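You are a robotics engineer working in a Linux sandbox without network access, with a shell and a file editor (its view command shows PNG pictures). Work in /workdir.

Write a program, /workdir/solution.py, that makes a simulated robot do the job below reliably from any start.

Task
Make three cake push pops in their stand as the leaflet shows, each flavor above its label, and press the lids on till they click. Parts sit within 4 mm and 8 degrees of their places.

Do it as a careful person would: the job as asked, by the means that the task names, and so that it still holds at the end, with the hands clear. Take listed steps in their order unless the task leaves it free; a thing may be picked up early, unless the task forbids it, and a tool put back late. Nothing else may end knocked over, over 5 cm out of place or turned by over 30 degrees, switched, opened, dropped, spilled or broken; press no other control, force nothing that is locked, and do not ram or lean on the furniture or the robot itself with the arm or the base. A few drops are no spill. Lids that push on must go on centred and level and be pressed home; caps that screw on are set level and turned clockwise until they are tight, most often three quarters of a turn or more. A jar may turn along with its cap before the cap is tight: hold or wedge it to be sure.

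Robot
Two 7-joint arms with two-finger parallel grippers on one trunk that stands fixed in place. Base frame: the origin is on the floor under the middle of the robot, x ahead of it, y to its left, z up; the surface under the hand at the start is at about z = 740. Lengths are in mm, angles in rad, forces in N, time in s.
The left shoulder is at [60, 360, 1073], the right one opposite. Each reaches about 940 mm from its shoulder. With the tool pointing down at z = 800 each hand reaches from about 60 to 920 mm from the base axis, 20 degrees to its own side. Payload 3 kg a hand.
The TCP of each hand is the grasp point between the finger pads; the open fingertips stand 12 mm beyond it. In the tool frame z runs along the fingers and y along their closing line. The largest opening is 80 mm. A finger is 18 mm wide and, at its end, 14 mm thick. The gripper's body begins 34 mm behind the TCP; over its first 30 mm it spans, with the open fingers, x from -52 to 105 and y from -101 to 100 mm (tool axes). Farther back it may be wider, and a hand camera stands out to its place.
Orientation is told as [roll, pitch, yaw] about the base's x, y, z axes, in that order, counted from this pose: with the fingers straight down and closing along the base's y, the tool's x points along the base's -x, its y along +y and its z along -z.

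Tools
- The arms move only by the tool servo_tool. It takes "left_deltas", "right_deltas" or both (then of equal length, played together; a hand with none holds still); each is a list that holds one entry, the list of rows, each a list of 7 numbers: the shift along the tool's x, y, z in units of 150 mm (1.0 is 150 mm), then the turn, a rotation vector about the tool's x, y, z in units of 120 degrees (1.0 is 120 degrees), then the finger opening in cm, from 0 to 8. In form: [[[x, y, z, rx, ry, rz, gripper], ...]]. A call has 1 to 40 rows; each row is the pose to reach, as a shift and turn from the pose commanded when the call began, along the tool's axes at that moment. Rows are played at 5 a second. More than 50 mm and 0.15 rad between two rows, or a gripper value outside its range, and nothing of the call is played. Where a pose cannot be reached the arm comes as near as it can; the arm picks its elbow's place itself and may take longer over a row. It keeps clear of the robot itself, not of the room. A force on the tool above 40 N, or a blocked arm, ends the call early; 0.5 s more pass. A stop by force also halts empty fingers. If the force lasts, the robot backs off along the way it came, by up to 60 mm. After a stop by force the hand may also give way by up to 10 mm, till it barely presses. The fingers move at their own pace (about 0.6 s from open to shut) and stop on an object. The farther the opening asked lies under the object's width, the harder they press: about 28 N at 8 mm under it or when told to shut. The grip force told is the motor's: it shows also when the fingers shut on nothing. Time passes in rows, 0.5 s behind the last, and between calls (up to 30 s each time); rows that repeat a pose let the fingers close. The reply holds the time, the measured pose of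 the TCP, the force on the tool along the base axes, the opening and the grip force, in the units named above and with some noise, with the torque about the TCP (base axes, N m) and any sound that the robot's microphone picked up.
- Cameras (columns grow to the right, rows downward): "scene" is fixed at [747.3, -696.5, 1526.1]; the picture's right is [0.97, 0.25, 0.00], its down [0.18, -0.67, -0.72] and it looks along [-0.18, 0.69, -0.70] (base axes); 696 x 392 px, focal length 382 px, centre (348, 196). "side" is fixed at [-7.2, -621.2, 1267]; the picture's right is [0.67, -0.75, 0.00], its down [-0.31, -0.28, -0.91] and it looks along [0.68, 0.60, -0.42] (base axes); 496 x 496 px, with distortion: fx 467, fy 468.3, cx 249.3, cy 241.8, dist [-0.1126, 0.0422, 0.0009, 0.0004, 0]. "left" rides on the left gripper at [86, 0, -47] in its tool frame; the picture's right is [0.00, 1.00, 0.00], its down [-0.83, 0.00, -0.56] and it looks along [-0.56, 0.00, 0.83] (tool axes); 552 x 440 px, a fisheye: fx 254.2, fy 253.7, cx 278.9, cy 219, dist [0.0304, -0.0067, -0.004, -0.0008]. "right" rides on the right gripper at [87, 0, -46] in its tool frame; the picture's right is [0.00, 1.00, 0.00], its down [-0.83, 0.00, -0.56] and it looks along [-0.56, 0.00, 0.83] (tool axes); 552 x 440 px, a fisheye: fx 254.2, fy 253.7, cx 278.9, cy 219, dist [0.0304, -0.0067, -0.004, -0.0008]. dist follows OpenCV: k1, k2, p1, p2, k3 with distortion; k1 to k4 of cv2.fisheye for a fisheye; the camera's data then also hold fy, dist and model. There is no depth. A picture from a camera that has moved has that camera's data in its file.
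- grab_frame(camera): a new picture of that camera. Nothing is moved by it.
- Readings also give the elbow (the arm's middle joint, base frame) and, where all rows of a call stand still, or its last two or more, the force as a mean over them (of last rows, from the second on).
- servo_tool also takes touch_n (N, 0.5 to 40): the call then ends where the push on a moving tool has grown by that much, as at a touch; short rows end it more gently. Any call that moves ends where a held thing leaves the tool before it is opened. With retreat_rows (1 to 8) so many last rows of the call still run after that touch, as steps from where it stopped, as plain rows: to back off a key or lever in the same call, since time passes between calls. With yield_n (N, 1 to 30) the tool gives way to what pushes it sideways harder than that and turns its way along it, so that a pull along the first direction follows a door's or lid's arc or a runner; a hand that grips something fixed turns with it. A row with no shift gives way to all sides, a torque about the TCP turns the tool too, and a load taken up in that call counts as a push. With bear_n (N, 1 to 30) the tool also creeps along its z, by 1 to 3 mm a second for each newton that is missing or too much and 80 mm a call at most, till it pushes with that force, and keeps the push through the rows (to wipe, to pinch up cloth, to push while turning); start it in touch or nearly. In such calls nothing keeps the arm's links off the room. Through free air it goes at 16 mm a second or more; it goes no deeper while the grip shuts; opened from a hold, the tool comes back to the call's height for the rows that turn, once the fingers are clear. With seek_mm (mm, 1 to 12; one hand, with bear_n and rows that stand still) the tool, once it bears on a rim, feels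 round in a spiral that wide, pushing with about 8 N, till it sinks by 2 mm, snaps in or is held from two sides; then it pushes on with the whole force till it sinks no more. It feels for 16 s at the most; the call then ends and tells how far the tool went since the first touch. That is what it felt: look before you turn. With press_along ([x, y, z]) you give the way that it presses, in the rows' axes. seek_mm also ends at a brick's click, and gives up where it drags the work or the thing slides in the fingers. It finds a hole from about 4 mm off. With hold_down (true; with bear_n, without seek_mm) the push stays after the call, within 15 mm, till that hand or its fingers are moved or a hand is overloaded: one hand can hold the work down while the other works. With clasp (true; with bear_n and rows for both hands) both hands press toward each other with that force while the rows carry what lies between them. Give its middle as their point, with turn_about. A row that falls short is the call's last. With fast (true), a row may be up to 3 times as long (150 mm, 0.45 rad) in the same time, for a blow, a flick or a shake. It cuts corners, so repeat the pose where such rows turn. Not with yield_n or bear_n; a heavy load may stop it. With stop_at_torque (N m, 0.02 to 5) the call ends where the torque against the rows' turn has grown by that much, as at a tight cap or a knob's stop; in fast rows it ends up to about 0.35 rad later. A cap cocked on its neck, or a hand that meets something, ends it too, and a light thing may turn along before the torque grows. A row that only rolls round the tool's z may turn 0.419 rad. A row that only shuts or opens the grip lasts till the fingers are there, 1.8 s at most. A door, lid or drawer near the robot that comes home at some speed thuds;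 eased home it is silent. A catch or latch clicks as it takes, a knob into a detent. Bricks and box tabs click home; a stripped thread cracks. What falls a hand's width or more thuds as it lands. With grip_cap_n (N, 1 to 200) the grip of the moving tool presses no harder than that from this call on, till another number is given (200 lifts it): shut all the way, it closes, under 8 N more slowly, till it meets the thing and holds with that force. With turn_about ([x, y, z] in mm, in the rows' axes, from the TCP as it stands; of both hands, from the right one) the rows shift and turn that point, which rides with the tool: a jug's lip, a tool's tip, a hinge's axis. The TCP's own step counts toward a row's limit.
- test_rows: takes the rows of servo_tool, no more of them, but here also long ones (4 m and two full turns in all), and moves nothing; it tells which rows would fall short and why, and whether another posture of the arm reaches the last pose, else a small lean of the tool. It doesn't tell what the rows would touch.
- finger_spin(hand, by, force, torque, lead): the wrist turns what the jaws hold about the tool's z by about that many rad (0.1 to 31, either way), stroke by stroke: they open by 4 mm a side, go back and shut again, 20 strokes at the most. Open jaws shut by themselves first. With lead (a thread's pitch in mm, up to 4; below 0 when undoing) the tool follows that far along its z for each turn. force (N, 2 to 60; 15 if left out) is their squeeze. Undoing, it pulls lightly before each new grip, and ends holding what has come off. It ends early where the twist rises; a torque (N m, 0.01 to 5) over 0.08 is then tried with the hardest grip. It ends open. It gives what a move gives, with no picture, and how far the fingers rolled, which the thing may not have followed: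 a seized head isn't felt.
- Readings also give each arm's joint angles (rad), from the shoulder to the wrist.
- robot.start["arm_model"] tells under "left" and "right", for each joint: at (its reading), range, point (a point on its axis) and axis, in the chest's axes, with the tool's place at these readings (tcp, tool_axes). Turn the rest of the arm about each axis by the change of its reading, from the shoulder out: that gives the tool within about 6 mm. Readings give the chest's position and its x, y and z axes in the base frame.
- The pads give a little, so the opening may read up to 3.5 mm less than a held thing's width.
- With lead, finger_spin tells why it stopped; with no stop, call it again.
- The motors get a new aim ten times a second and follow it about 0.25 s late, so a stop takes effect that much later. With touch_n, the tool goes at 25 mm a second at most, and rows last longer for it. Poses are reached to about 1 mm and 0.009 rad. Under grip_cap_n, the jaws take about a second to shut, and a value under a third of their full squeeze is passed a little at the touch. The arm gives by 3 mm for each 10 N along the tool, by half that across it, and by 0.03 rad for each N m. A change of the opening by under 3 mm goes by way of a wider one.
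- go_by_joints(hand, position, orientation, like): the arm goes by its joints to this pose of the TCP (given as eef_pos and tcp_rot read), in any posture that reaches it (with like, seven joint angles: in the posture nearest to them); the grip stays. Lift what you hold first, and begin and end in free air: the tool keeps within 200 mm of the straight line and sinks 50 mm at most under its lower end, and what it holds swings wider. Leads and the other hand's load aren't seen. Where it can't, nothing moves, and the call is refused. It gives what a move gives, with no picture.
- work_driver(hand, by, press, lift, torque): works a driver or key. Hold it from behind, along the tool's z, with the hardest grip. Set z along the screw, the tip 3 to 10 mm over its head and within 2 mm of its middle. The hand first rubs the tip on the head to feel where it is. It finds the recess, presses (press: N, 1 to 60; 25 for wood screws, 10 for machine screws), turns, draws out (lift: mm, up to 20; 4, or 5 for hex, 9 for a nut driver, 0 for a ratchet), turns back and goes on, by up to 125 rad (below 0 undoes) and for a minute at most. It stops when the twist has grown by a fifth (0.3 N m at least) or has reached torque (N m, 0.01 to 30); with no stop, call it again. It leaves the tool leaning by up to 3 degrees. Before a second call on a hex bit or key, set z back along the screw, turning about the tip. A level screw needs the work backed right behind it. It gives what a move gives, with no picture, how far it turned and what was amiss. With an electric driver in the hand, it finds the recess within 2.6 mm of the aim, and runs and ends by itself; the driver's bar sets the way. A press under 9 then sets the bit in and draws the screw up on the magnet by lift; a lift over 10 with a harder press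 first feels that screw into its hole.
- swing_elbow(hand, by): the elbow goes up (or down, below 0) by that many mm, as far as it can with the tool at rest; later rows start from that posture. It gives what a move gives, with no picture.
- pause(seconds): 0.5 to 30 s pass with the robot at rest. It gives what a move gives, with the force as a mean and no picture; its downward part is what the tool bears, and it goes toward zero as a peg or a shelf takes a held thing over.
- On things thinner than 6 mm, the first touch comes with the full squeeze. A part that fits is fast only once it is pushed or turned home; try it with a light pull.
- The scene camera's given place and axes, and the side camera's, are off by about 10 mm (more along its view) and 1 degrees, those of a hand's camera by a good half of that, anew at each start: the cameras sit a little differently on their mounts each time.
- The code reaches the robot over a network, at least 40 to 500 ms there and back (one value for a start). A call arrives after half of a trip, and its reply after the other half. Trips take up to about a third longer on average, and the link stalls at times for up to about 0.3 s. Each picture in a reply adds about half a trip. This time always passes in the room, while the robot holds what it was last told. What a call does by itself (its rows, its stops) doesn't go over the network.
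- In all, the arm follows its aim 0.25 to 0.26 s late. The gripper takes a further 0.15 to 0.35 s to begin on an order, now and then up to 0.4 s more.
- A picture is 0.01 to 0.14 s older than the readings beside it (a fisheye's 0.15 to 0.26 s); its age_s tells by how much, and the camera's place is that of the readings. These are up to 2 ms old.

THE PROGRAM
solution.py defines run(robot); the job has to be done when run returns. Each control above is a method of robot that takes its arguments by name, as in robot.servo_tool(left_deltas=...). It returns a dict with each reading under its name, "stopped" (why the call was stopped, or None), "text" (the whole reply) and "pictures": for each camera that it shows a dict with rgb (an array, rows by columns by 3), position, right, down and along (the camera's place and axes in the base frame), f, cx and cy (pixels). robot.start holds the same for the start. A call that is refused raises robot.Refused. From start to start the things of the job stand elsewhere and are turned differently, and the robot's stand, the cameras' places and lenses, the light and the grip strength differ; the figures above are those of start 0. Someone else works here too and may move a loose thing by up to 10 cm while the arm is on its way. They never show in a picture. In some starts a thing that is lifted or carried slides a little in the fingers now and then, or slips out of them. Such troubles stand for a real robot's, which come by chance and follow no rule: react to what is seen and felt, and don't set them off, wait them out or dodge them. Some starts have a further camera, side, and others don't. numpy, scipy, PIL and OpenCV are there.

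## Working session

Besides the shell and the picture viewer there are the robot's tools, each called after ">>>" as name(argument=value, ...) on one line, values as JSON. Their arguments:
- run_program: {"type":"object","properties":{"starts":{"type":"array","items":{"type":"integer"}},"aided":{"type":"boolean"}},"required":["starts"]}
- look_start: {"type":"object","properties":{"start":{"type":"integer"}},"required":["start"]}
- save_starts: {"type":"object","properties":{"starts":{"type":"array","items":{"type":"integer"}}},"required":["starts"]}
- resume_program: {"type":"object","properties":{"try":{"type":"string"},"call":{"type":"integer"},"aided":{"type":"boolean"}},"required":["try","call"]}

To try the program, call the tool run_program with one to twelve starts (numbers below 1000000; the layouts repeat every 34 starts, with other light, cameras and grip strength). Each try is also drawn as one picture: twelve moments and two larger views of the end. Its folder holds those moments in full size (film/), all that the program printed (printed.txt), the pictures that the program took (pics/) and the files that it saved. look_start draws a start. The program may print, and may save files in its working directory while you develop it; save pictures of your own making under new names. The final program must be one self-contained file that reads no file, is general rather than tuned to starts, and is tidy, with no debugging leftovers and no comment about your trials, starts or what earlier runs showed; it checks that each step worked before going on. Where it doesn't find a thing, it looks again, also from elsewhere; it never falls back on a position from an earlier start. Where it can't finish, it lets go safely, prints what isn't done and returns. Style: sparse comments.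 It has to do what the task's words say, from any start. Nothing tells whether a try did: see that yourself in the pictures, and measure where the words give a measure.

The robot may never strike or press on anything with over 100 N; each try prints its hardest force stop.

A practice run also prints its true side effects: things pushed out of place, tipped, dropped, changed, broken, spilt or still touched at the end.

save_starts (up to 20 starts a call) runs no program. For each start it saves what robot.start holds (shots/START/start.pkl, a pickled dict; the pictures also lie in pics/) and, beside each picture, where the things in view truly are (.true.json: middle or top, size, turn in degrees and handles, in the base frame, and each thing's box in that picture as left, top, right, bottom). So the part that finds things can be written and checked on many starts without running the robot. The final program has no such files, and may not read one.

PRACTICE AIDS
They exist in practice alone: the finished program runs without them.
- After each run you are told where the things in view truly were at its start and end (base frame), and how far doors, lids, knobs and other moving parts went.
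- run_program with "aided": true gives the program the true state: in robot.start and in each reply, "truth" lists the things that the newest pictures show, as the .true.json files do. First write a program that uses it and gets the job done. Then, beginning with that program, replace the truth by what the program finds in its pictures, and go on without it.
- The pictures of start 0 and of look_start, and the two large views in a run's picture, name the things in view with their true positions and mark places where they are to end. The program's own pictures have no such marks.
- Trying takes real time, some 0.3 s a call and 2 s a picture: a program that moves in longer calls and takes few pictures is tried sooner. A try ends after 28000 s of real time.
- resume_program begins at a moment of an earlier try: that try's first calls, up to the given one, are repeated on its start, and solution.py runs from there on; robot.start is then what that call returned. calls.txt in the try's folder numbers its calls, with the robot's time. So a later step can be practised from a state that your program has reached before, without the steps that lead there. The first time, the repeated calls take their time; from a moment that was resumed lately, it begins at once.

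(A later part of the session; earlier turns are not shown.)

```bash
cd /workdir && cat src/b1_view.py src/b2_see.py
```

```text
# ---------------------------------------------------------------- pictures

def remap(image, pixels, **options):
    flat = np.asarray(pixels, np.float32).reshape(-1, 2)
    padded = np.resize(flat, (len(flat) // 1024 + 1, 1024, 2))
    out = cv2.remap(image, padded, None, cv2.INTER_LINEAR, **options)
    return out.reshape((-1,) + image.shape[2:])[:len(flat)].reshape(pixels.shape[:-1] + image.shape[2:])


class View:
    """A hand camera's picture. Its channels are log brightness, log red/green and log blue/green."""

    def __init__(self, picture, hand, frame, opening):
        self.hand, self.frame, self.opening = hand, frame, opening
        self.given = np.array(picture['position'], float), np.array([picture[k] for k in ('right', 'down', 'along')])
        self.focal, self.centre = np.array([picture['f'], picture['fy']]), np.array([picture['cx'], picture['cy']])
        self.dist = picture['dist']
        self.rgb = picture['rgb']
        r, g, b = np.moveaxis(np.log(self.rgb.astype(np.float32) + 6), -1, 0)
        self.image = np.dstack([(r + 2 * g + b) / 4, r - g, b - g])
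        self.remount(np.zeros(6))

    def remount(self, mount):
        """Applies the camera's mounting error: a shift and a turn in its own axes."""
        position, axes = self.given
        self.position = position + mount[:3] @ axes
        self.axes = Rotation.from_rotvec(mount[3:]).as_matrix() @ axes
        self.clear = self.unhidden()

    def lens(self, q):
        off = np.hypot(q[..., 0], q[..., 1]) + 1e-9
        angle = np.arctan2(off, q[..., 2])
        bent = np.minimum(angle, 1.4) ** 2
        k = self.dist
        scale = angle * (1 + bent * (k[0] + bent * (k[1] + bent * (k[2] + bent * k[3])))) / off
        return self.centre + self.focal * q[..., :2] * scale[..., None]

    def project(self, points):
        return self.lens((points - self.position) @ self.axes.T)

    def unhidden(self):
        """1 where the picture shows the room, 0 on its dark border and on the hand."""
        lit = cv2.morphologyEx((self.rgb.max(2) > 12).astype(np.uint8), cv2.MORPH_OPEN, np.ones((3, 3)))
        mask = np.zeros_like(lit)
        cv2.fillConvexPoly(mask, cv2.convexHull(cv2.findNonZero(lit)), 1)
        position, axes = self.frame

        def pixels(points):
            return self.project(position + points @ axes.T).round().astype(np.int32)

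        edge = pixels(grid([19], np.linspace(-110, 110, 23), [-26]))
        cv2.fillPoly(mask, [np.vstack([edge, [[2000, edge[-1, 1]], [2000, 2000], [-2000, 2000], [-2000, edge[0, 1]]]])], 0)
        for side in (1, -1):
            for part in (grid([-9, 9], [0, 15], [-6, 12]),
                         np.vstack([grid([-10, 10], [4, 16], [-4]), grid([-12, 12], [7, 26], [-23, -36])])):
                cv2.fillConvexPoly(mask, cv2.convexHull(pixels((part + [0, self.opening / 2, 0]) * [1, side, 1])), 0)
        return cv2.erode(mask, np.ones((5, 5)), borderValue=0).astype(np.float32)

    def without(self, bodies):
        """This view with the bodies, each a cloud of points, blanked out."""
        view = copy.copy(self)
        view.clear = self.clear.copy()
        for points in bodies:
            cv2.fillConvexPoly(view.clear, cv2.convexHull(self.project(points).round().astype(np.int32)), 0)
        return view

    def sample(self, points, image=None):
        """The channels at these points of the room, and whether the points are in sight."""
        pixels = self.project(points)
        return remap(self.image if image is None else image.astype(np.float32), pixels), remap(self.clear, pixels) > .99


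def plane(x, y, z):
    return grid(x, y, [z]).reshape(len(x), len(y), 3)


def mosaic(views, points, measure=lambda image: image):
    """The mean over the views of a measure of their pictures at the points, and the sum of the weights."""
    total = weights = 0
    for view in views:
        values, ok = view.sample(points, measure(view.image))
        weight = ok * np.minimum(300 / np.linalg.norm(points - view.position, axis=-1), 1.2) ** 4
        total, weights = total + values.T * weight.T, weights + weight
    return (total / (weights.T + 1e-6)).T.astype(np.float32), weights


def tracks(views, cell=1.25, half=11, search=14):
    """Points of the table's pattern as rows of point, view, column, row; and a first guess at where they are."""
    x, y = np.arange(300, 1000, cell), np.arange(-700, 760, cell)
    floor = plane(x, y, (TABLE + BOARD) / 2)
    maps = []
    for view in views:
        grey, ok = view.sample(floor, view.image[..., 0].copy())
        ok &= np.linalg.norm(floor - view.position, axis=-1) < 1.55 * (view.position[2] - TABLE)
        grey = cv2.GaussianBlur(grey, (0, 0), .9) - cv2.GaussianBlur(grey, (0, 0), 5)
        maps.append((grey, cv2.erode(ok.astype(np.uint8), np.ones((2 * half + 9,) * 2), borderValue=0)))
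    rows, points, reach = [], [], half + search
    taken = np.zeros_like(maps[0][1])
    for first, (grey, ok) in enumerate(maps):
        corners = cv2.goodFeaturesToTrack(grey, 250, 1e-3, 12, mask=ok & (1 - taken), blockSize=13)
        for j, i in [] if corners is None else corners[:, 0].astype(int):
            if not (reach <= i < len(x) - reach and reach <= j < len(y) - reach):
                continue
            patch, seen = grey[i - half:i + half + 1, j - half:j + half + 1], [(first, i, j)]
            for other, (image, shown) in enumerate(maps):
                if other == first or not shown[i, j]:
                    continue
                fit = cv2.matchTemplate(image[i - reach:i + reach + 1, j - reach:j + reach + 1], patch, cv2.TM_CCOEFF_NORMED)
                a, b = np.unravel_index(fit.argmax(), fit.shape)
                if fit[a, b] > .8 and 0 < min(a, b) and max(a, b) < 2 * search:
                    seen.append((other, i + a - search + vertex(*fit[a - 1:a + 2, b]), j + b - search + vertex(*fit[a, b - 1:b + 2])))
            if len(seen) > 1:
                cv2.circle(taken, (int(j), int(i)), 6, 1, -1)
                rows += [(len(points), k, *views[k].project(floor[0, 0] + [cell * u, cell * v, 0])) for k, u, v in seen]
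                points.append(floor[i, j])
    return np.array(rows), np.array(points)


def vertex(before, peak, after):
    return .5 * (before - after) / min(before - 2 * peak + after, -1e-9)


def calibrate(views):
    """Mounting errors of the hand cameras, by adjusting them together with the tracked points."""
    rows, points = tracks(views)
    point, seen_in, pixels = rows[:, 0].astype(int), rows[:, 1].astype(int), rows[:, 2:]
    mounts, usual = np.zeros(12), np.tile([4, 4, 8, .01, .01, .01], 2)

    def misses(mounts, points):
        out = np.zeros_like(pixels)
        for k, view in enumerate(views):
            mount, (position, axes) = mounts.reshape(2, 6)[HANDS.index(view.hand)], view.given
            q = ((points[point[seen_in == k]] - position) @ axes.T - mount[:3]) @ Rotation.from_rotvec(mount[3:]).as_matrix().T
            out[seen_in == k] = view.lens(q) - pixels[seen_in == k]
        return out

    def per_point(values):
        out = np.zeros((len(points),) + values.shape[1:])
        np.add.at(out, point, values)
        return out

    for scale in (8, 8, 5, 3, 2, 1.5, 1, 1, .7, .7, .7, .5, .5, .5, .5):
        miss = misses(mounts, points)
        weight = 6 / (1 + (miss ** 2).sum(1) / scale ** 2) ** 2
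        by_mount = np.stack([misses(mounts + 1e-3 * d, points) - miss for d in np.diag(usual)], -1) * 1e3
        by_point = np.stack([misses(mounts, points + 1e-2 * d) - miss for d in np.eye(3)], -1) * 1e2
        jac = np.concatenate([by_point, by_mount, miss[..., None]], -1)
        normal = per_point(np.einsum('n,nki,nkj->nij', weight, jac, jac))
        # Points near the table's or a board's height are drawn to it.
        off = points[:, 2] - np.where(points[:, 2] > (TABLE + BOARD) / 2, BOARD, TABLE)
        pull = 1 / (1 + (off / scale / 2) ** 2) ** 2 * (scale < 2)
        normal[:, 2, 2] += pull
        normal[:, 2, -1] += pull * off
        own = np.linalg.solve(normal[:, :3, :3] + 1e-3 * np.eye(3), normal[:, :3, 3:])
        reduced = (normal[:, 3:, 3:] - normal[:, 3:, :3] @ own).sum(0)
        step = -np.linalg.solve(reduced[:12, :12] + np.eye(12), reduced[:12, 12] + mounts / usual)
        mounts, points = mounts + step * usual, points - own @ np.r_[step, 1]
    good = np.linalg.norm(misses(mounts, points), axis=1) < 1
    note('calibrated', mounts, len(rows), good.mean(), points[per_point(good) > 2])
    return dict(zip(HANDS, mounts.reshape(2, 6)))


def wood_colors(views):
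    """The table's color in each camera; all other colors are told from it."""
    floor, colors = grid(np.arange(380, 800, 6), np.arange(-500, 600, 6), [TABLE]), {}
    for hand in HANDS:
        seen = np.vstack([c[ok] for c, ok in (v.sample(floor) for v in views if v.hand == hand)])
        color = np.median(seen, 0)
        for spread in (.1, .05, .03):
            color = np.median(seen[np.linalg.norm(seen[:, 1:] - color[1:], axis=1) < spread], 0)
        colors[hand] = color
    return colors


# ---------------------------------------------------------------- fitting edge models

# TINT is the mix of the channels in which wood and marble look alike; green counts up.
TINT, BRIGHT = np.array([0, -.865, -.5]), np.array([1., 0, 0])
COLOR = {'cocoa': (.115, .12), 'berry': (.39, .38), 'lemon': (.015, -.47), 'moss': (-.25, -.32),
         'lid': (-.16, .13), 'mushroom': (.75, .2), 'marble': (-.11, .19)}
AROUND = np.arange(0, 360, 10) * DEG
EDGE, LINE = np.array([0, 0, 0, 1, 0.]), np.array([0, 0, 0, 0, 1.])


def step(*mix):
    """The cue for an edge whose inside exceeds its outside in this mix of channels."""
    return np.r_[np.sum(mix, 0), 0, 0]


def solid(kind):
    return step(TINT * 5 / (TINT[1:] @ COLOR[kind]))


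# Bodies: profile (radius, height), cues on the outline. Circles: radius, height, outward side, cue, near half only.
SPONGE = ((0, -12.5), (17.7, -12.5), (20, -10.2), (20.1, 11.6), (19.2, 12.5), (0, 12.5))
BAND = step(TINT * 25, BRIGHT * -5)
BODIES = {'tube': [(((0, -4), (24.7, -4), (24.3, 64), (0, 64)), (step(TINT * 90), EDGE)),
                   (((0, -64.5), (3.8, -60), (4, -4)), (EDGE, EDGE, step([8, -10, 17])))],
          'lid': [(((0, -11.8), (28, -11.8), (29, -1), (24, 9.5), (0, 12)), (step(TINT * 60), EDGE))],
          'moss': [(SPONGE, (solid('moss'), EDGE)),
                   (((0, 19), (8.4, 19.3), (9.4, 22), (8.3, 26), (4.8, 29.2), (0, 30.1)), (solid('mushroom'),) * 2)],
          **{kind: [(SPONGE, (solid(kind), solid(kind), EDGE))] for kind in FLAVORS}, 'hole': []}
CIRCLES = {'tube': [(24.7, -4, 0, EDGE, True), (24.7, 0, 0, EDGE, True), (25.2, 54, 0, LINE, False),
                    (25.2, 54, 0, LINE, True), (24, 64, 0, EDGE, False)],
           'lid': [(28.4, -9, 1, BAND, True), (28, -11.8, -1, BAND, True), (24, 9.5, 0, EDGE, True)],
           'hole': [(5, 0, 0, step(BRIGHT * -8), False)],
           **dict.fromkeys(FLAVORS + ('moss',), [(19.8, 12.2, 0, EDGE, True), (20, 11.6, 0, LINE, True)])}
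# A cup is a tube whose stick is hidden in the stand.
BODIES['cup'], CIRCLES['cup'] = BODIES['tube'][:1], CIRCLES['tube']


def bottom(part):
    """Height of a part's lowest point."""
    radius, height = np.vstack([profile for profile, _ in BODIES[part.kind]]).T
    return part.centre[2] + (height * part.axis[2] - radius * np.sqrt(max(1 - part.axis[2] ** 2, 0))).min()


def contours(part, eye):
    """The edges that a part shows to an eye: points, their stretch of edge, a direction out of the part, cues."""
    a = part.axis
    toward = eye - part.centre
    u = unit(toward - a * (toward @ a) + 1e-6)
    w = np.cross(a, u)
    radial = np.outer(np.cos(AROUND), u) + np.outer(np.sin(AROUND), w)
    out = [(np.zeros((0, 3)),) * 3 + (np.zeros((0, 5)),)]

    def add(points, stretch, away, cue):
        out.append((points, *(np.broadcast_to(v, (len(points), np.shape(v)[-1])) for v in (stretch, away, cue))))

    def circle(radius, height, keep, away, cue):
        add((part.at(height) + radius * radial)[keep], np.cross(a, radial)[keep] * radius * AROUND[1], away[keep], cue)

    for profile, cues in BODIES[part.kind]:
        profile = np.array(profile, float)
        normals = unit(np.diff(profile, axis=0)[:, ::-1] * [1, -1])
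        faces = [n[0] * radial + n[1] * a for n in normals]
        for i, (radius, height) in enumerate(profile[1:-1]):
            sight = eye - part.at(height) - radius * radial
            rim = (faces[i] * sight).sum(1) * (faces[i + 1] * sight).sum(1) < 0
            for cue in cues:
                circle(radius, height, rim, faces[i] + faces[i + 1], cue)
        for p, q, n in zip(profile, profile[1:], normals):
            cos = (n @ p - n[1] * (toward @ a)) / (n[0] * (toward @ u) + 1e-9)
            if abs(cos) < 1:
                count = int(np.linalg.norm(q - p) / 4) + 1
                radius, height = (p + np.outer((np.arange(count) + .5) / count, q - p)).T
                for side in (cos * u + np.sqrt(1 - cos ** 2) * w, cos * u - np.sqrt(1 - cos ** 2) * w):
                    for cue in cues:
                        add(part.centre + np.outer(height, a) + np.outer(radius, side),
                            ((q - p)[0] * side + (q - p)[1] * a) / count, n[0] * side + n[1] * a, cue)
    for radius, height, outward, cue, near in CIRCLES[part.kind]:
        keep = radial @ toward > (radius if near else -np.inf)
        circle(radius, height, keep, 0 * radial + outward * a if outward else radial, cue)
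    return [np.vstack(v) for v in zip(*out)]


SAMPLE_STEP = .7


def evidence(view, points, stretch, away, cues, pivot, reach):
    """For each edge point: how well an edge fits at offsets across it, how it moves with a twist, its weight."""
    pixels = view.project(points)
    slope = np.stack([view.project(points + .1 * d) - pixels for d in np.eye(3)], -1) * 10
    along = np.einsum('nij,nj->ni', slope, stretch)
    normal = unit(along)[:, ::-1] * [1, -1]
    pull = np.einsum('ni,nij->nj', normal, slope)
    flip = np.where((pull * away).sum(1) < 0, -1, 1)[:, None]
    normal, pull = normal * flip, pull * flip
    line = pixels[:, None] + np.arange(-reach, reach + 1)[:, None] * SAMPLE_STEP * normal[:, None]
    profile = sum(remap(view.image, line + .3 * k * along[:, None]) for k in (-1, 0, 1)) / 3
    drop = ndimage.gaussian_filter1d(profile, 1.3, 1, order=1) * -4.5
    curve = ndimage.gaussian_filter1d(profile, 1.5, 1, order=2) * 9
    strength = np.maximum(np.einsum('nkc,nc->nk', drop, cues[:, :3]), 0) \
        + cues[:, 3:4] * np.linalg.norm(drop * [16, 22, 22], axis=-1) + cues[:, 4:] * np.linalg.norm(curve * [20, 20, 20], axis=-1)
    shown = remap(view.clear, line) > .99
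    fitness = strength * shown / (1.5 + ndimage.maximum_filter1d(strength, 13, 1))
    weight = np.sqrt(np.linalg.norm(along, axis=1)) * shown[:, reach - 3:reach + 4].all(1)
    return fitness, np.hstack([pull, np.cross(points - pivot, pull)]) / SAMPLE_STEP, weight


def fit(views, edges, moved, thing, freedom, rounds=3, trust=.004):
    """Moves a thing until its edges lie best on those in the views; returns it and a quality from 0 to 1.

    Each row of freedom is a shift and a turn about the thing's centre, as large as may be expected.
    """
    rng = np.random.default_rng(0)
    freedom = np.array(freedom, float)
    total, quality = np.zeros(len(freedom)), 0.
    for narrowing in (1, .4, .15, .1)[:rounds]:
        near = min(np.linalg.norm(v.position - thing.centre) for v in views)
        size = np.sqrt((freedom[:, :3] ** 2).sum() + 900 * (freedom[:, 3:] ** 2).sum())
        reach = int(np.clip(narrowing * size * 900 / near, 10, 70))
        found = [evidence(v, *edges(thing, v.position), thing.centre, reach) for v in views]
        fitness, pull, weight = (np.concatenate(v) for v in zip(*found))
        if np.count_nonzero(weight) < 8:
            return thing, 0.
        fitness, pull, weight = fitness[weight > 0], pull[weight > 0] @ freedom.T, weight[weight > 0] / weight.sum()
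        rows = np.arange(len(weight)) * fitness.shape[1]
        best, spread = np.zeros(len(freedom)), np.eye(len(freedom)) * narrowing ** 2
        for _ in range(7):
            tries = np.vstack([best, rng.multivariate_normal(best, spread, 30 + 50 * len(freedom))])
            offsets = tries @ pull.T
            blur = .22 * np.sqrt(offsets.var(0).mean())
            soft = ndimage.gaussian_filter1d(fitness, blur + .1, 1).ravel()
            at = np.clip(offsets + reach, 0, 2 * reach - 1e-3)
            low = at.astype(int)
            match = (soft[rows + low] * (1 - at + low) + soft[rows + low + 1] * (at - low)) @ weight
            order = np.argsort(trust * ((tries + total) ** 2).sum(1) - match)[:max(10, len(tries) // 10)]
            best, quality = tries[order[0]], match[order[0]]
            spread = .8 * np.atleast_2d(np.cov(tries[order].T)) + .08 * spread
        total += best
        thing = moved(thing, best @ freedom)
    return thing, quality


def moved_part(part, twist):
    return Part(part.kind, part.centre + twist[:3], Rotation.from_rotvec(twist[3:]).apply(part.axis))


def freedoms(*spreads):
    return np.diag(spreads)[np.array(spreads) > 0]


def fit_part(views, part, freedom, **options):
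    return fit(views, contours, moved_part, part, freedom, **options)


def fit_resting(views, part, spread, **options):
    """Fits a part that stays at its height and lean."""
    return fit_part(views, part, freedoms(spread, spread, 0, 0, 0, spread * .035 * (abs(part.axis[2]) < .9)), **options)


def fit_freely(views, part, spread, lean, **options):
    u = unit(np.cross(part.axis, [.03, 1, .02]))
    turns = np.hstack([np.zeros((2, 3)), lean * np.array([u, np.cross(part.axis, u)])])
    return fit_part(views, part, np.vstack([freedoms(spread, spread, spread, 0, 0, 0), turns]), **options)


def moved_fixture(fixture, twist):
    return Fixture(*(fixture.centre + twist[:3])[:2], fixture.angle + twist[5])


def hole_edges(stand, eye):
    holes = [contours(Part('hole', stand.point(u, 0, DECK)), eye) for u in (-HOLE_PITCH, 0, HOLE_PITCH)]
    return [np.vstack(v) for v in zip(*holes)]


def straight_edges(lines):
    """Edges from lines, each given by its ends, a direction out of the thing and a cue."""
    out = []
    for a, b, away, cue in lines:
        count = int(np.linalg.norm(b - a) / 10)
        out.append([np.linspace(a, b, count + 2)[1:-1], *(np.tile(v, (count, 1)) for v in ((b - a) / count, away, cue))])
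    return [np.vstack(v) for v in zip(*out)]


def deck_edges(stand):
    corners = stand.point(*(np.array([(1, 1), (1, -1), (-1, -1), (-1, 1)]) * STAND_HALF).T, DECK)
    return straight_edges([(a, b, a + b - 2 * corners.mean(0), EDGE) for a, b in zip(corners, np.roll(corners, 1, 0))])


def leaflet_edges(leaflet, eye):
    """The foot and the two sides of the leaflet's face."""
    rise = 250 * (UP * np.cos(LEAFLET_LEAN) - leaflet.front * np.sin(LEAFLET_LEAN))
    a, b = leaflet.point(np.array([-LEAFLET_HALF, LEAFLET_HALF]), 0, TABLE + 1)
    return straight_edges([(a, b, -rise, step([0, -12, 20])), (a, a + rise, a - b, step([5, -12, 20])),
                           (b, b + rise, b - a, step([5, -12, 20]))])
```

```bash
cd /workdir && cat src/b3_eyes.py
```

```text
# ---------------------------------------------------------------- finding things

CELL = 2.
MAP_X, MAP_Y = np.arange(280, 1000, CELL), np.arange(-700, 760, CELL)
PALE = np.array([0, -.5, .85])
CLEAR_TINT = {'tube': (.033, .02), 'lid': (.078, .03)}
CUP_TEMPLATE = [(-30, 30, -20, 20, 1), (-30, 30, 30, 38, -.3), (-30, 30, -38, -30, -.3),
                (-90, -48, 10, 25, -.2), (-90, -48, -25, -10, -.2)]
STICK_TEMPLATE = [(-90, -45, -3, 3, 3), (-90, -45, 7, 12, -1.5), (-90, -45, -12, -7, -1.5)]
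FOOT_TEMPLATE = [(-205, 205, 2, 10, -1), (-205, 205, -10, -2, 1), (-250, -215, -10, -2, -.25), (215, 250, -10, -2, -.25)]
# Fits better than LIKELY show that a part is there, those better than SURE that it rests in the usual way.
LIKELY, SURE = .34, {'tube': .4, 'lid': .43, **dict.fromkeys(FLAVORS + ('moss',), .52)}
HELD = {'tube': .36, 'lid': .45, **dict.fromkeys(FLAVORS + ('moss',), .45)}
# Tilt in degrees on the edge of a board.
LEAN = {'lid': 13, **dict.fromkeys(FLAVORS + ('moss',), 20)}


def blur(image, sigma):
    return cv2.GaussianBlur(image.astype(np.float32), (0, 0), sigma)


def likeness(kind):
    """A measure from 0 to 1 of how much each pixel looks like this kind of thing."""
    def measure(image):
        image = blur(image, 2 if kind == 'tube' else 1)
        if kind in CLEAR_TINT:
            middle, spread = CLEAR_TINT[kind]
            return np.exp(-((image @ TINT - middle) / spread) ** 2) * (image[..., 2] > -.03)
        color = np.array(COLOR[kind])
        return np.exp(-((image[..., 1:] - color) ** 2).sum(-1) / (.04 + .2 * np.linalg.norm(color)) ** 2)
    return measure


def sweep(layers, angles):
    """Turns templates over their maps; gives the best response at each cell and its angle.

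    A layer is a map and a list of rectangles: from, to, least and most distance to the side, weight.
    """
    best, turn = -np.inf, 0
    for angle in angles:
        response = 0
        for image, boxes in layers:
            size = np.abs(np.array(boxes)[:, :4]).max() // CELL + 8
            u, v, _ = Fixture(0, 0, angle).local(plane(*[CELL * np.arange(-size, size + 1)] * 2, 0))
            masks = [(np.clip(.5 - corner(a - u, u - b, c - v, v - d) / CELL, 0, 1), w) for a, b, c, d, w in boxes]
            response = response + cv2.filter2D(image, -1, sum(m * w / m.sum() for m, w in masks), borderType=cv2.BORDER_REPLICATE)
        best, turn = np.maximum(best, response), np.where(response > best, angle, turn)
    return best, turn


def peaks(response, least, apart):
    """Cells of the local maxima, the highest first."""
    top = (response == ndimage.maximum_filter(response, int(2 * apart / CELL) + 1)) & (response > least)
    return sorted(zip(*np.nonzero(top)), key=lambda cell: -response[cell])


def nearest_views(views, point, count):
    seeing = [view for view in views if view.sample(point[None])[1][0]]
    return sorted(seeing, key=lambda view: np.linalg.norm(view.position - point))[:count]


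def find_stand(views):
    """The stand, by its three dark holes."""
    deck = plane(MAP_X, MAP_Y, DECK)
    bright = mosaic(views, deck)[0][..., 0]
    dark = blur(bright, 4) - blur(bright, 1.2)
    spots = np.array([deck[cell] for cell in peaks(dark, .03, 8)[:80]]).reshape(-1, 3)
    rows = [(remap(dark, (np.linspace(a, b, 3) - deck[0, 0])[:, 1::-1] / CELL).min(), a, b)
            for i, a in enumerate(spots) for b in spots[:i] if abs(np.linalg.norm(b - a) - 2 * HOLE_PITCH) < 6]
    depth, a, b = max(rows, key=lambda row: row[0], default=(0, 0, 0))
    note('stand', depth)
    if depth < .08:
        return None
    a, b = sorted((a, b), key=lambda end: -end[1])
    stand = Fixture(*(a + b)[:2] / 2, np.arctan2(*(b - a)[1::-1]))
    return fit(nearest_views(views, (a + b) / 2, 6), hole_edges, moved_fixture, stand, freedoms(2, 2, 0, 0, 0, .02))[0]


def read_labels(views, stand):
    """The flavors that the colored bands of the labels show, on whichever face they are; None if unclear."""
    readings = []
    u, z = grid(np.linspace(-26, 26, 14), LABEL + np.linspace(-3.5, 3.5, 4)).T
    for side in (1, -1):
        facing = [v for v in views if side * stand.local(v.position)[1] > .45 * (v.position[2] - DECK) + STAND_HALF[1]]
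        if not facing:
            continue
        colors, weights = mosaic(facing, stand.point(np.add.outer([-HOLE_PITCH, 0, HOLE_PITCH], u), side * STAND_HALF[1], z))
        if (weights > 0).mean(1).min() > .4:
            bands = np.array([np.median(band[seen > 0], 0)[1:] for band, seen in zip(colors, weights)])
            readings += [(np.linalg.norm(bands - [COLOR[kind] for kind in order]), order)
                         for order in itertools.permutations(FLAVORS)]
    (mismatch, labels), (runner_up, _) = sorted(readings + [(1, ())] * 2)[:2]
    note('labels', mismatch, runner_up, labels)
    return labels if mismatch < min(.45, .7 * runner_up) else None


def find_leaflet(views):
    """The leaflet, by the pale edge of its foot."""
    floor = plane(MAP_X, MAP_Y, TABLE + 1)
    pale = mosaic(views, floor, lambda image: np.clip(image @ PALE, 0, .25))[0]
    response, turn = sweep([(pale, FOOT_TEMPLATE)], np.arange(-130, -49, 2) * DEG)
    fits = [fit(nearest_views(views, floor[cell], 6), leaflet_edges, moved_fixture, Fixture(*floor[cell][:2], turn[cell]),
                freedoms(4, 10, 0, 0, 0, .02)) for cell in peaks(response, .03, 40)[:8]]
    leaflet, quality = max(fits, key=lambda found: found[1], default=(None, 0))
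    note('leaflet', quality)
    return leaflet if quality > .3 else None


def open_floor(world, points):
    return np.minimum(world.stand_distance(points), world.leaflet_distance(points)) > 0


def find_boards(views, world):
    """The marble boards as fixtures with their half sizes, and points well inside the table's edge."""
    floor = plane(MAP_X, MAP_Y, BOARD - 2)
    colors, weights = mosaic(views, floor)
    seen = (weights > .05) & open_floor(world, floor)
    patches = ndimage.label(ndimage.binary_opening((np.linalg.norm(colors[..., 1:], axis=-1) < .09) & seen, iterations=5))[0]
    wood = patches == np.bincount(patches[patches > 0]).argmax()
    table = cv2.fillConvexPoly(np.zeros(wood.shape, np.uint8), cv2.convexHull(cv2.findNonZero(wood.astype(np.uint8))), 1)
    marble = (np.linalg.norm(colors[..., 1:] - COLOR['marble'], axis=-1) < .1) & (colors @ TINT < .04) & seen & (table > 0)
    marble = ndimage.binary_opening(ndimage.binary_fill_holes(ndimage.binary_closing(marble, iterations=3)), np.ones((9, 9)))
    patches, count = ndimage.label(marble)
    boards = []
    for points in (floor[patches == n + 1] for n in range(count)):
        if len(points) * CELL ** 2 > 9000:
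            centre, size, angle = cv2.minAreaRect(points[:, :2].astype(np.float32))
            boards.append((Fixture(*centre, angle * DEG), np.array(size) / 2))
    inner = ndimage.distance_transform_edt(np.pad(table, 1))[1:-1, 1:-1] * CELL > 105
    return boards, floor[::7, ::7][inner[::7, ::7]] * [1, 1, 0] + UP * TABLE


def resting(kind, spot, axis, floor):
    part = Part(kind, spot, axis)
    part.centre[2] += floor - bottom(part)
    return part


def tilted(tilts, turns):
    return [np.cos(tilt * DEG) * UP + np.sin(tilt * DEG) * heading(turn * DEG) for tilt, turn in grid(tilts, turns)]


def examine(views, guess, floors=(TABLE, BOARD)):
    """The pose near the guess that fits the views best, and how well."""
    kind, views = guess.kind, nearest_views(views, guess.centre, 4)
    if not views:
        return guess, 0

    def best(axes, floors, **options):
        return max((fit_resting(views, resting(kind, guess.centre, axis, floor), 7, **options)
                    for axis in axes for floor in floors), key=lambda found: found[1])

    part, quality = best([unit(guess.axis * [1, 1, 0]) if kind == 'tube' else UP], floors)
    start = part if kind == 'tube' else best(tilted([LEAN[kind]], range(0, 360, 45)), [min(floors)], rounds=2)[0]
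    free, score = fit_freely(views, start, 3, .15)
    if score > quality + (.03 if free.axis @ part.axis < np.cos(7 * DEG) else .12):
        part, quality = free, score
    if quality < SURE[kind] and kind != 'tube':
        axes = tilted(sorted({90, ON_SIDE[kind]}), range(0, 180 if kind in FLAVORS else 360, 30))
        fallen, score = fit_freely(views, best(axes + [guess.axis, -UP], [np.mean(floors)], rounds=2)[0], 4, .1)
        if score > quality + .08:
            part, quality = fallen, score
    return part, quality


def detect(views, world, kind, count, near=None, known=()):
    """Up to count parts of a kind, anywhere or near a point, other than the known ones."""
    x, y = (MAP_X, MAP_Y) if near is None else (c + np.arange(-190, 191, CELL) for c in near[:2])
    floor = plane(x, y, 769 if kind == 'tube' else 758)
    like = mosaic(views, floor, likeness(kind))[0] * open_floor(world, floor)
    if kind == 'tube':
        pale = mosaic(views, floor, lambda image: np.clip(
            (blur(image, 1) - blur(image, 6)) @ (PALE + .75 * BRIGHT + 2 * TINT), -.1, .1))[0]
        response, turn = sweep([(like, CUP_TEMPLATE), (pale, STICK_TEMPLATE)], np.arange(0, 360, 6) * DEG)
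    else:
        response = blur(like, 11 / CELL)
    found = []
    for cell in peaks(response, .2, 22)[:count + len(known) + 3]:
        guess = Part(kind, floor[cell])
        if kind == 'tube':
            guess = Part(kind, floor[cell] - 30 * heading(turn[cell]), heading(turn[cell]))
        if any(part.distance(floor[cell][None])[0] < 0 for part in [*known, *found]):
            continue
        part, quality = examine(views, guess)
        note('candidate', kind, floor[cell], response[cell], quality, part.centre, part.axis)
        if quality > LIKELY and all(np.linalg.norm(part.centre - other.centre) > 25 for other in [*known, *found]):
            part.views = nearest_views(views, part.centre, 3)
            found.append(part)
        if len(found) == count:
            break
    return found


def screens(world):
    """Clouds of points on the fixtures, and on what stands in the stand."""
    bodies = [world.stand.point(*grid([u, u + 50], [-42, 0, 42], [TABLE + 3, DECK]).T) for u in range(-125, 125, 50)]
    for u, z in grid(np.arange(-210, 210, 60), np.arange(TABLE, LEAFLET_TOP, 53)):
        along, height = grid([u - 3, u + 63], [z, z + 55]).T
        bodies.append(world.leaflet.point(along, 2 - (height - TABLE) * np.tan(LEAFLET_LEAN), height))
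    return bodies + [outline(part) for part in world.seated() if part.kind in ('tube', 'lid')]


def fit_held(view, load, spread=3.5, lean=.16):
    """A held part, in the tool's axes, as the view shows it, and how well it fits."""
    x, y, z = np.eye(3)
    sideways = .6 * lean if load.kind == 'lid' else .02
    freedom = [(spread * x, 0 * x), (spread * z, 0 * x), (.8 * y, 0 * x), (0 * x, (lean + .001) * y),
               (0 * x, (sideways + .001) * np.cross(y, load.axis))]
    freedom = (np.array(freedom) @ view.frame[1].T).reshape(-1, 6)
    part, quality = fit_part([view], load.placed(*view.frame), freedom, rounds=4)
    return part.held(*view.frame), quality


class Eyes:
    """Takes pictures with the hand cameras and keeps the world up to date."""

    def __init__(self, arms, world):
        self.arms, self.world = arms, world
        self.mounts = self.wood = None

    def look(self, hand, tag):
        picture = self.arms.call('grab_frame', camera=hand)['pictures'][hand]
        view = View(picture, hand, self.arms.frame(hand), self.arms.width(hand))
        mark(tag, view)
        if self.wood:
            view.remount(self.mounts[hand])
            view.image -= self.wood[hand]
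        return view

    def of_table(self, views):
        bodies = screens(self.world)
        return [view.without(bodies) for view in views]

    def survey(self, views):
        """Calibrates the cameras and finds everything; False if the stand or the leaflet isn't found."""
        world = self.world
        if not self.wood:
            self.mounts = calibrate(views)
            for view in views:
                view.remount(self.mounts[view.hand])
            self.wood = wood_colors(views)
            for view in views:
                view.image -= self.wood[view.hand]
        world.stand, world.leaflet = find_stand(views), find_leaflet(views)
        if not (world.stand and world.leaflet):
            return False
        views = self.of_table(views)
        world.boards, spots = find_boards(views, world)
        world.bare = spots[world.board_distance(spots) > 42]
        for kind in GRASP:
            world.loose += detect(views, world, kind, COUNT[kind])
        note('survey', world.stand, world.leaflet, world.boards, world.loose)
        return True

    def add(self, views, kind, near):
        """Looks for one more part of the kind near a point: on the table, then on the tubes."""
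        world = self.world
        found = detect(self.of_table(views), world, kind, 1, near, world.of_kind(kind))
        for slot, filled in enumerate(world.filled):
            if not found and filled and kind not in filled and np.linalg.norm((world.hole(slot) - near)[:2]) < 130:
                found = [part for part in [self.perched(views, slot, kind)] if part]
        world.loose += found
        return bool(found)

    def find_again(self, part, view):
        """Updates a loose part from a closer view; False if it is no longer there."""
        on_tube = part.centre[2] > DECK + 30
        view = view if on_tube else self.of_table([view])[0]
        here, quality = fit_resting([view], part, 7)
        unmoved = quality > LIKELY and np.linalg.norm(here.centre - part.centre) < 5
        part.views = (part.views[-5:] if unmoved else []) + [view]
        found, quality = examine(part.views, part, [bottom(part)] if on_tube else (TABLE, BOARD))
        found = fit_resting(nearest_views(part.views, found.centre, 2) or [view], found, 1.5)[0]
        latest = fit_resting([view], found, 1, rounds=1)[1]
        note('again', part.kind, part.centre, found.centre, found.axis, quality, latest)
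        if min(quality, latest) > LIKELY:
            part.centre, part.axis = found.centre, found.axis
            return True
        self.world.loose.remove(part)
        self.add([view], part.kind, part.centre)
        return False

    def in_hand(self, view, load):
        """The held part as it now sits in the fingers; None where it can't be made out."""
        def refit(fits, turns, shifts, *spreads):
            guesses = [Part(load.kind, load.centre + [shift, 0, sink], Rotation.from_rotvec([0, turn, 0]).apply(load.axis))
                       for turn, shift, sink in grid(turns, *shifts)]
            return max(fits + [fit_held(view, guess, *spreads) for guess in guesses], key=lambda f: f[1])

        found, quality = fit_held(view, load)
        if load.kind == 'tube':
            # The cup's bottom and the plunger on it are easily mistaken for one another.
            found, quality = refit([(found, quality)], [0], ([-2.5, 0, 2.5], [-2, 2]), 2, .03)
        if quality < HELD[load.kind]:
            found, quality = refit([(found, quality)], [-.6, -.3, 0, .3, .6], ([-5, 0, 5], [0, 6]))
        if load.kind != 'tube' and found.axis @ load.axis > np.cos(5 * DEG):
            found = fit_held(view, Part(load.kind, found.centre, load.axis), 1.5, 0)[0]
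        note('held', load.kind, load.centre, load.axis, found.centre, found.axis, quality)
        return found if quality > .27 else None

    def of_slot(self, view, slot):
        """The view without what stands in the other holes, as far as that is nearer than this one."""
        def distance(point):
            return np.linalg.norm((point - view.position)[:2])

        return view.without([outline(Part('cup' if part.kind == 'tube' else 'lid', part.centre)) for part in self.world.seated()
                             if part.kind in ('tube', 'lid') and distance(part.centre) < distance(self.world.hole(slot)) - 20])

    def target(self, view, slot, load):
        """The middle of the hole, or of the tube, under the held part; None if it isn't there."""
        guess = Part('hole', self.world.hole(slot)) if load.kind == 'tube' else Part('cup', self.world.hole(slot, SEAT['tube']))
        held = load.placed(*view.frame)
        cover = [outline(Part('cup', held.centre, held.axis)), outline(held)[24:]] if load.kind == 'tube' else [outline(held)]
        view = self.of_slot(view, slot).without(cover)
        found, quality = fit_resting([view], guess, 2.2)
        if quality < .4:
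            other, score = max((fit_resting([view], moved_part(guess, np.r_[shift, 0, 0, 0, 0]), 2.5)
                                for shift in grid([-6, 0, 6], [-6, 0, 6])), key=lambda f: f[1])
            if score > max(quality + .08, .4):
                found, quality = other, score
        note('target', guess.centre, found.centre, quality)
        if quality > .4 and np.linalg.norm(found.centre - guess.centre) > 2.5:
            self.world.stand = moved_fixture(self.world.stand, np.r_[found.centre - guess.centre, 0, 0, 0])
        return found.centre if quality > .3 else None

    def find_stand_again(self, views):
        world = self.world

        def edges(stand, eye):
            parts = [Part('cup', stand.point(u, 0, SEAT['tube'])) if filled else Part('hole', stand.point(u, 0, DECK))
                     for u, filled in zip((-HOLE_PITCH, 0, HOLE_PITCH), world.filled)]
            return [np.vstack(v) for v in zip(deck_edges(stand), *(contours(part, eye) for part in parts))]

        guesses = [moved_fixture(world.stand, np.r_[shift, 0, 0, 0, 0]) for shift in grid(*[np.arange(-100, 101, 20)] * 2)]
        rough = [fit(views, edges, moved_fixture, guess, freedoms(8, 8, 0, 0, 0, .06), rounds=1) for guess in guesses]
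        stand, quality = max((fit(views, edges, moved_fixture, guess, freedoms(8, 8, 0, 0, 0, .06))
                              for guess, _ in sorted(rough, key=lambda f: -f[1])[:8]), key=lambda f: f[1])
        note('stand moved', stand, quality)
        if quality > LIKELY:
            world.stand = stand
        return quality > LIKELY

    def seated(self, view, slot, kind):
        """Whether the view shows a part of this kind upright in its place."""
        guess = Part('cup' if kind == 'tube' else kind, self.world.hole(slot, SEAT[kind]))
        part, quality = fit_part([self.of_slot(view, slot)], guess, freedoms(2, 2, 3, .07, .07, 0))
        off = part.centre - guess.centre
        note('seated', kind, off, part.axis, quality)
        return quality > LIKELY and np.linalg.norm(off) < (4 if kind == 'lid' else 6) \
            and part.axis[2] > np.cos((7 if kind in ('tube', 'lid') else 18) * DEG)

    def perched(self, views, slot, kind):
        """A part of this kind that sits on the tube's mouth, or None."""
        views = [self.of_slot(view, slot) for view in nearest_views(views, self.world.hole(slot, MOUTH), 2)]
        if kind == 'tube' or not views:
            return None
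        axes = [UP, *tilted([15] if kind == 'lid' else [26, 55, 90, 130], range(0, 360, 45))]
        rough = [fit_freely(views, Part(kind, self.world.hole(slot, z), axis), 6, .15, rounds=1)
                 for z in (MOUTH + 2, MOUTH + 13) for axis in axes]
        part, quality = max((fit_freely(views, guess, 3, .1) for guess, _ in sorted(rough, key=lambda f: -f[1])[:6]),
                            key=lambda f: f[1])
        note('perched', kind, part.centre, part.axis, quality)
        return part if quality > .48 else None
```

```bash
cd /workdir && cat src/c_arms.py
```

```text
# ---------------------------------------------------------------- moving

OUT_OF_REACH = 'out of reach'


class Trouble(Exception):
    """A step didn't work."""


class Blocked(Trouble):
    """A hand couldn't get to where it was to go."""


class Slipped(Trouble):
    """The held part has left the fingers."""


class Arms:
    def __init__(self, robot):
        self.robot, self.read = robot, dict(robot.start)
        self.opening = dict.fromkeys(HANDS, 80.)
        self.aim, self.goal, self.clicks = {}, {}, 0
        for hand in HANDS:
            self.sync(hand)

    def frame(self, hand):
        """Measured position and axes of the tool."""
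        turn = Rotation.from_euler('xyz', self.read[hand + '_tcp_rot']).as_matrix()
        return np.array(self.read[hand + '_eef_pos'], float), turn * [-1, 1, -1]

    def width(self, hand):
        return self.read[hand + '_gripper_width']

    def sync(self, hand):
        position, axes = self.aim[hand] = self.frame(hand)
        yaw = np.arctan2(-axes[0, 1], axes[1, 1])
        pose = np.r_[position, np.arctan2(axes[2, 0], -axes[2, 2]), yaw]
        if hand in self.goal:
            pose[4] = self.goal[hand][4] + wrap(yaw - self.goal[hand][4])
        self.goal[hand] = pose

    def miss(self, hand):
        """How far the tool is from where it was sent."""
        return self.aim[hand][0] - self.frame(hand)[0]

    def call(self, tool, **arguments):
        reply = getattr(self.robot, tool)(**arguments)
        self.clicks += bool(re.search('heard:.*(snap|click)', reply['text']))
        self.read.update({key: value for key, value in reply.items() if key.startswith(HANDS)})
        return reply

    def off_posture(self, hand):
        """How far each joint is from the elbow-up posture."""
        return abs(self.read[hand + '_joint angles'] - posture(hand, self.goal[hand][None])[0][0])

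    def twisted(self, hand):
        return (self.off_posture(hand)[4:] > [1, .5, .5]).any()

    def raise_elbow(self, hand):
        before = self.off_posture(hand)
        with contextlib.suppress(self.robot.Refused):
            self.call('swing_elbow', hand=hand, by=300)
        note('elbow', before, self.off_posture(hand), self.miss(hand))
        self.sync(hand)

    def play(self, hand, poses, **options):
        position, axes = self.aim[hand]
        turns = Rotation.from_matrix(axes.T @ tool_axes(poses)).as_rotvec()
        rows = np.column_stack([(poses[:, :3] - position) @ axes / 150, turns / (120 * DEG),
                                np.full(len(poses), self.opening[hand] / 10)])
        reply = self.call('servo_tool', **{hand + '_deltas': [rows.tolist()]}, **options)
        self.goal[hand], self.aim[hand] = poses[-1], (poses[-1, :3], tool_axes(poses[-1]))
        stopped = reply['stopped'] or ('out of reach' in reply['text'] and OUT_OF_REACH)
        if stopped:
            self.sync(hand)
        return stopped

    def go(self, hand, *way, opening=None, step=40, rest=2, **options):
        """Straight, eased moves through the waypoints; returns why it was stopped, if it was."""
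        if opening is not None:
            self.opening[hand] = opening
        start, calls = self.goal[hand], [[]]
        for end in way:
            size = max(np.linalg.norm((end - start)[:3]) / step, np.linalg.norm((end - start)[3:]) / .125)
            pieces = int(np.ceil(size / 30 - 1e-6))
            for a, b in zip(*(np.linspace(start, end, pieces + 1)[s] for s in (slice(-1), slice(1, None)))):
                count = int(np.ceil(size / pieces)) + (2 if size > .4 else 0)
                speed = np.minimum(np.minimum(np.arange(count), np.arange(count)[::-1]) + 1, 3) ** .7
                speed = np.r_[speed[:count // 2], speed.max(), speed[count // 2:]] if count > 2 else speed
                if len(calls[-1]) + len(speed) + rest > 40:
                    calls.append([])
                calls[-1] += list(a + np.outer(np.cumsum(speed) / speed.sum(), b - a))
            start = end
        calls[-1] += [start] * rest
        for poses in calls:
            stopped = self.play(hand, np.array(poses), **options)
            if stopped:
                return stopped
        return False

    def by_joints(self, hand, pose):
        """Brings the arm to the pose in its elbow-up posture."""
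        try:
            self.call('go_by_joints', hand=hand, position=pose[:3].tolist(), like=posture(hand, pose[None])[0][0].tolist(),
                      orientation=[0., float(pose[3]), float(wrap(pose[4]))])
        except self.robot.Refused:
            return
        self.goal[hand] = pose
        self.sync(hand)
```

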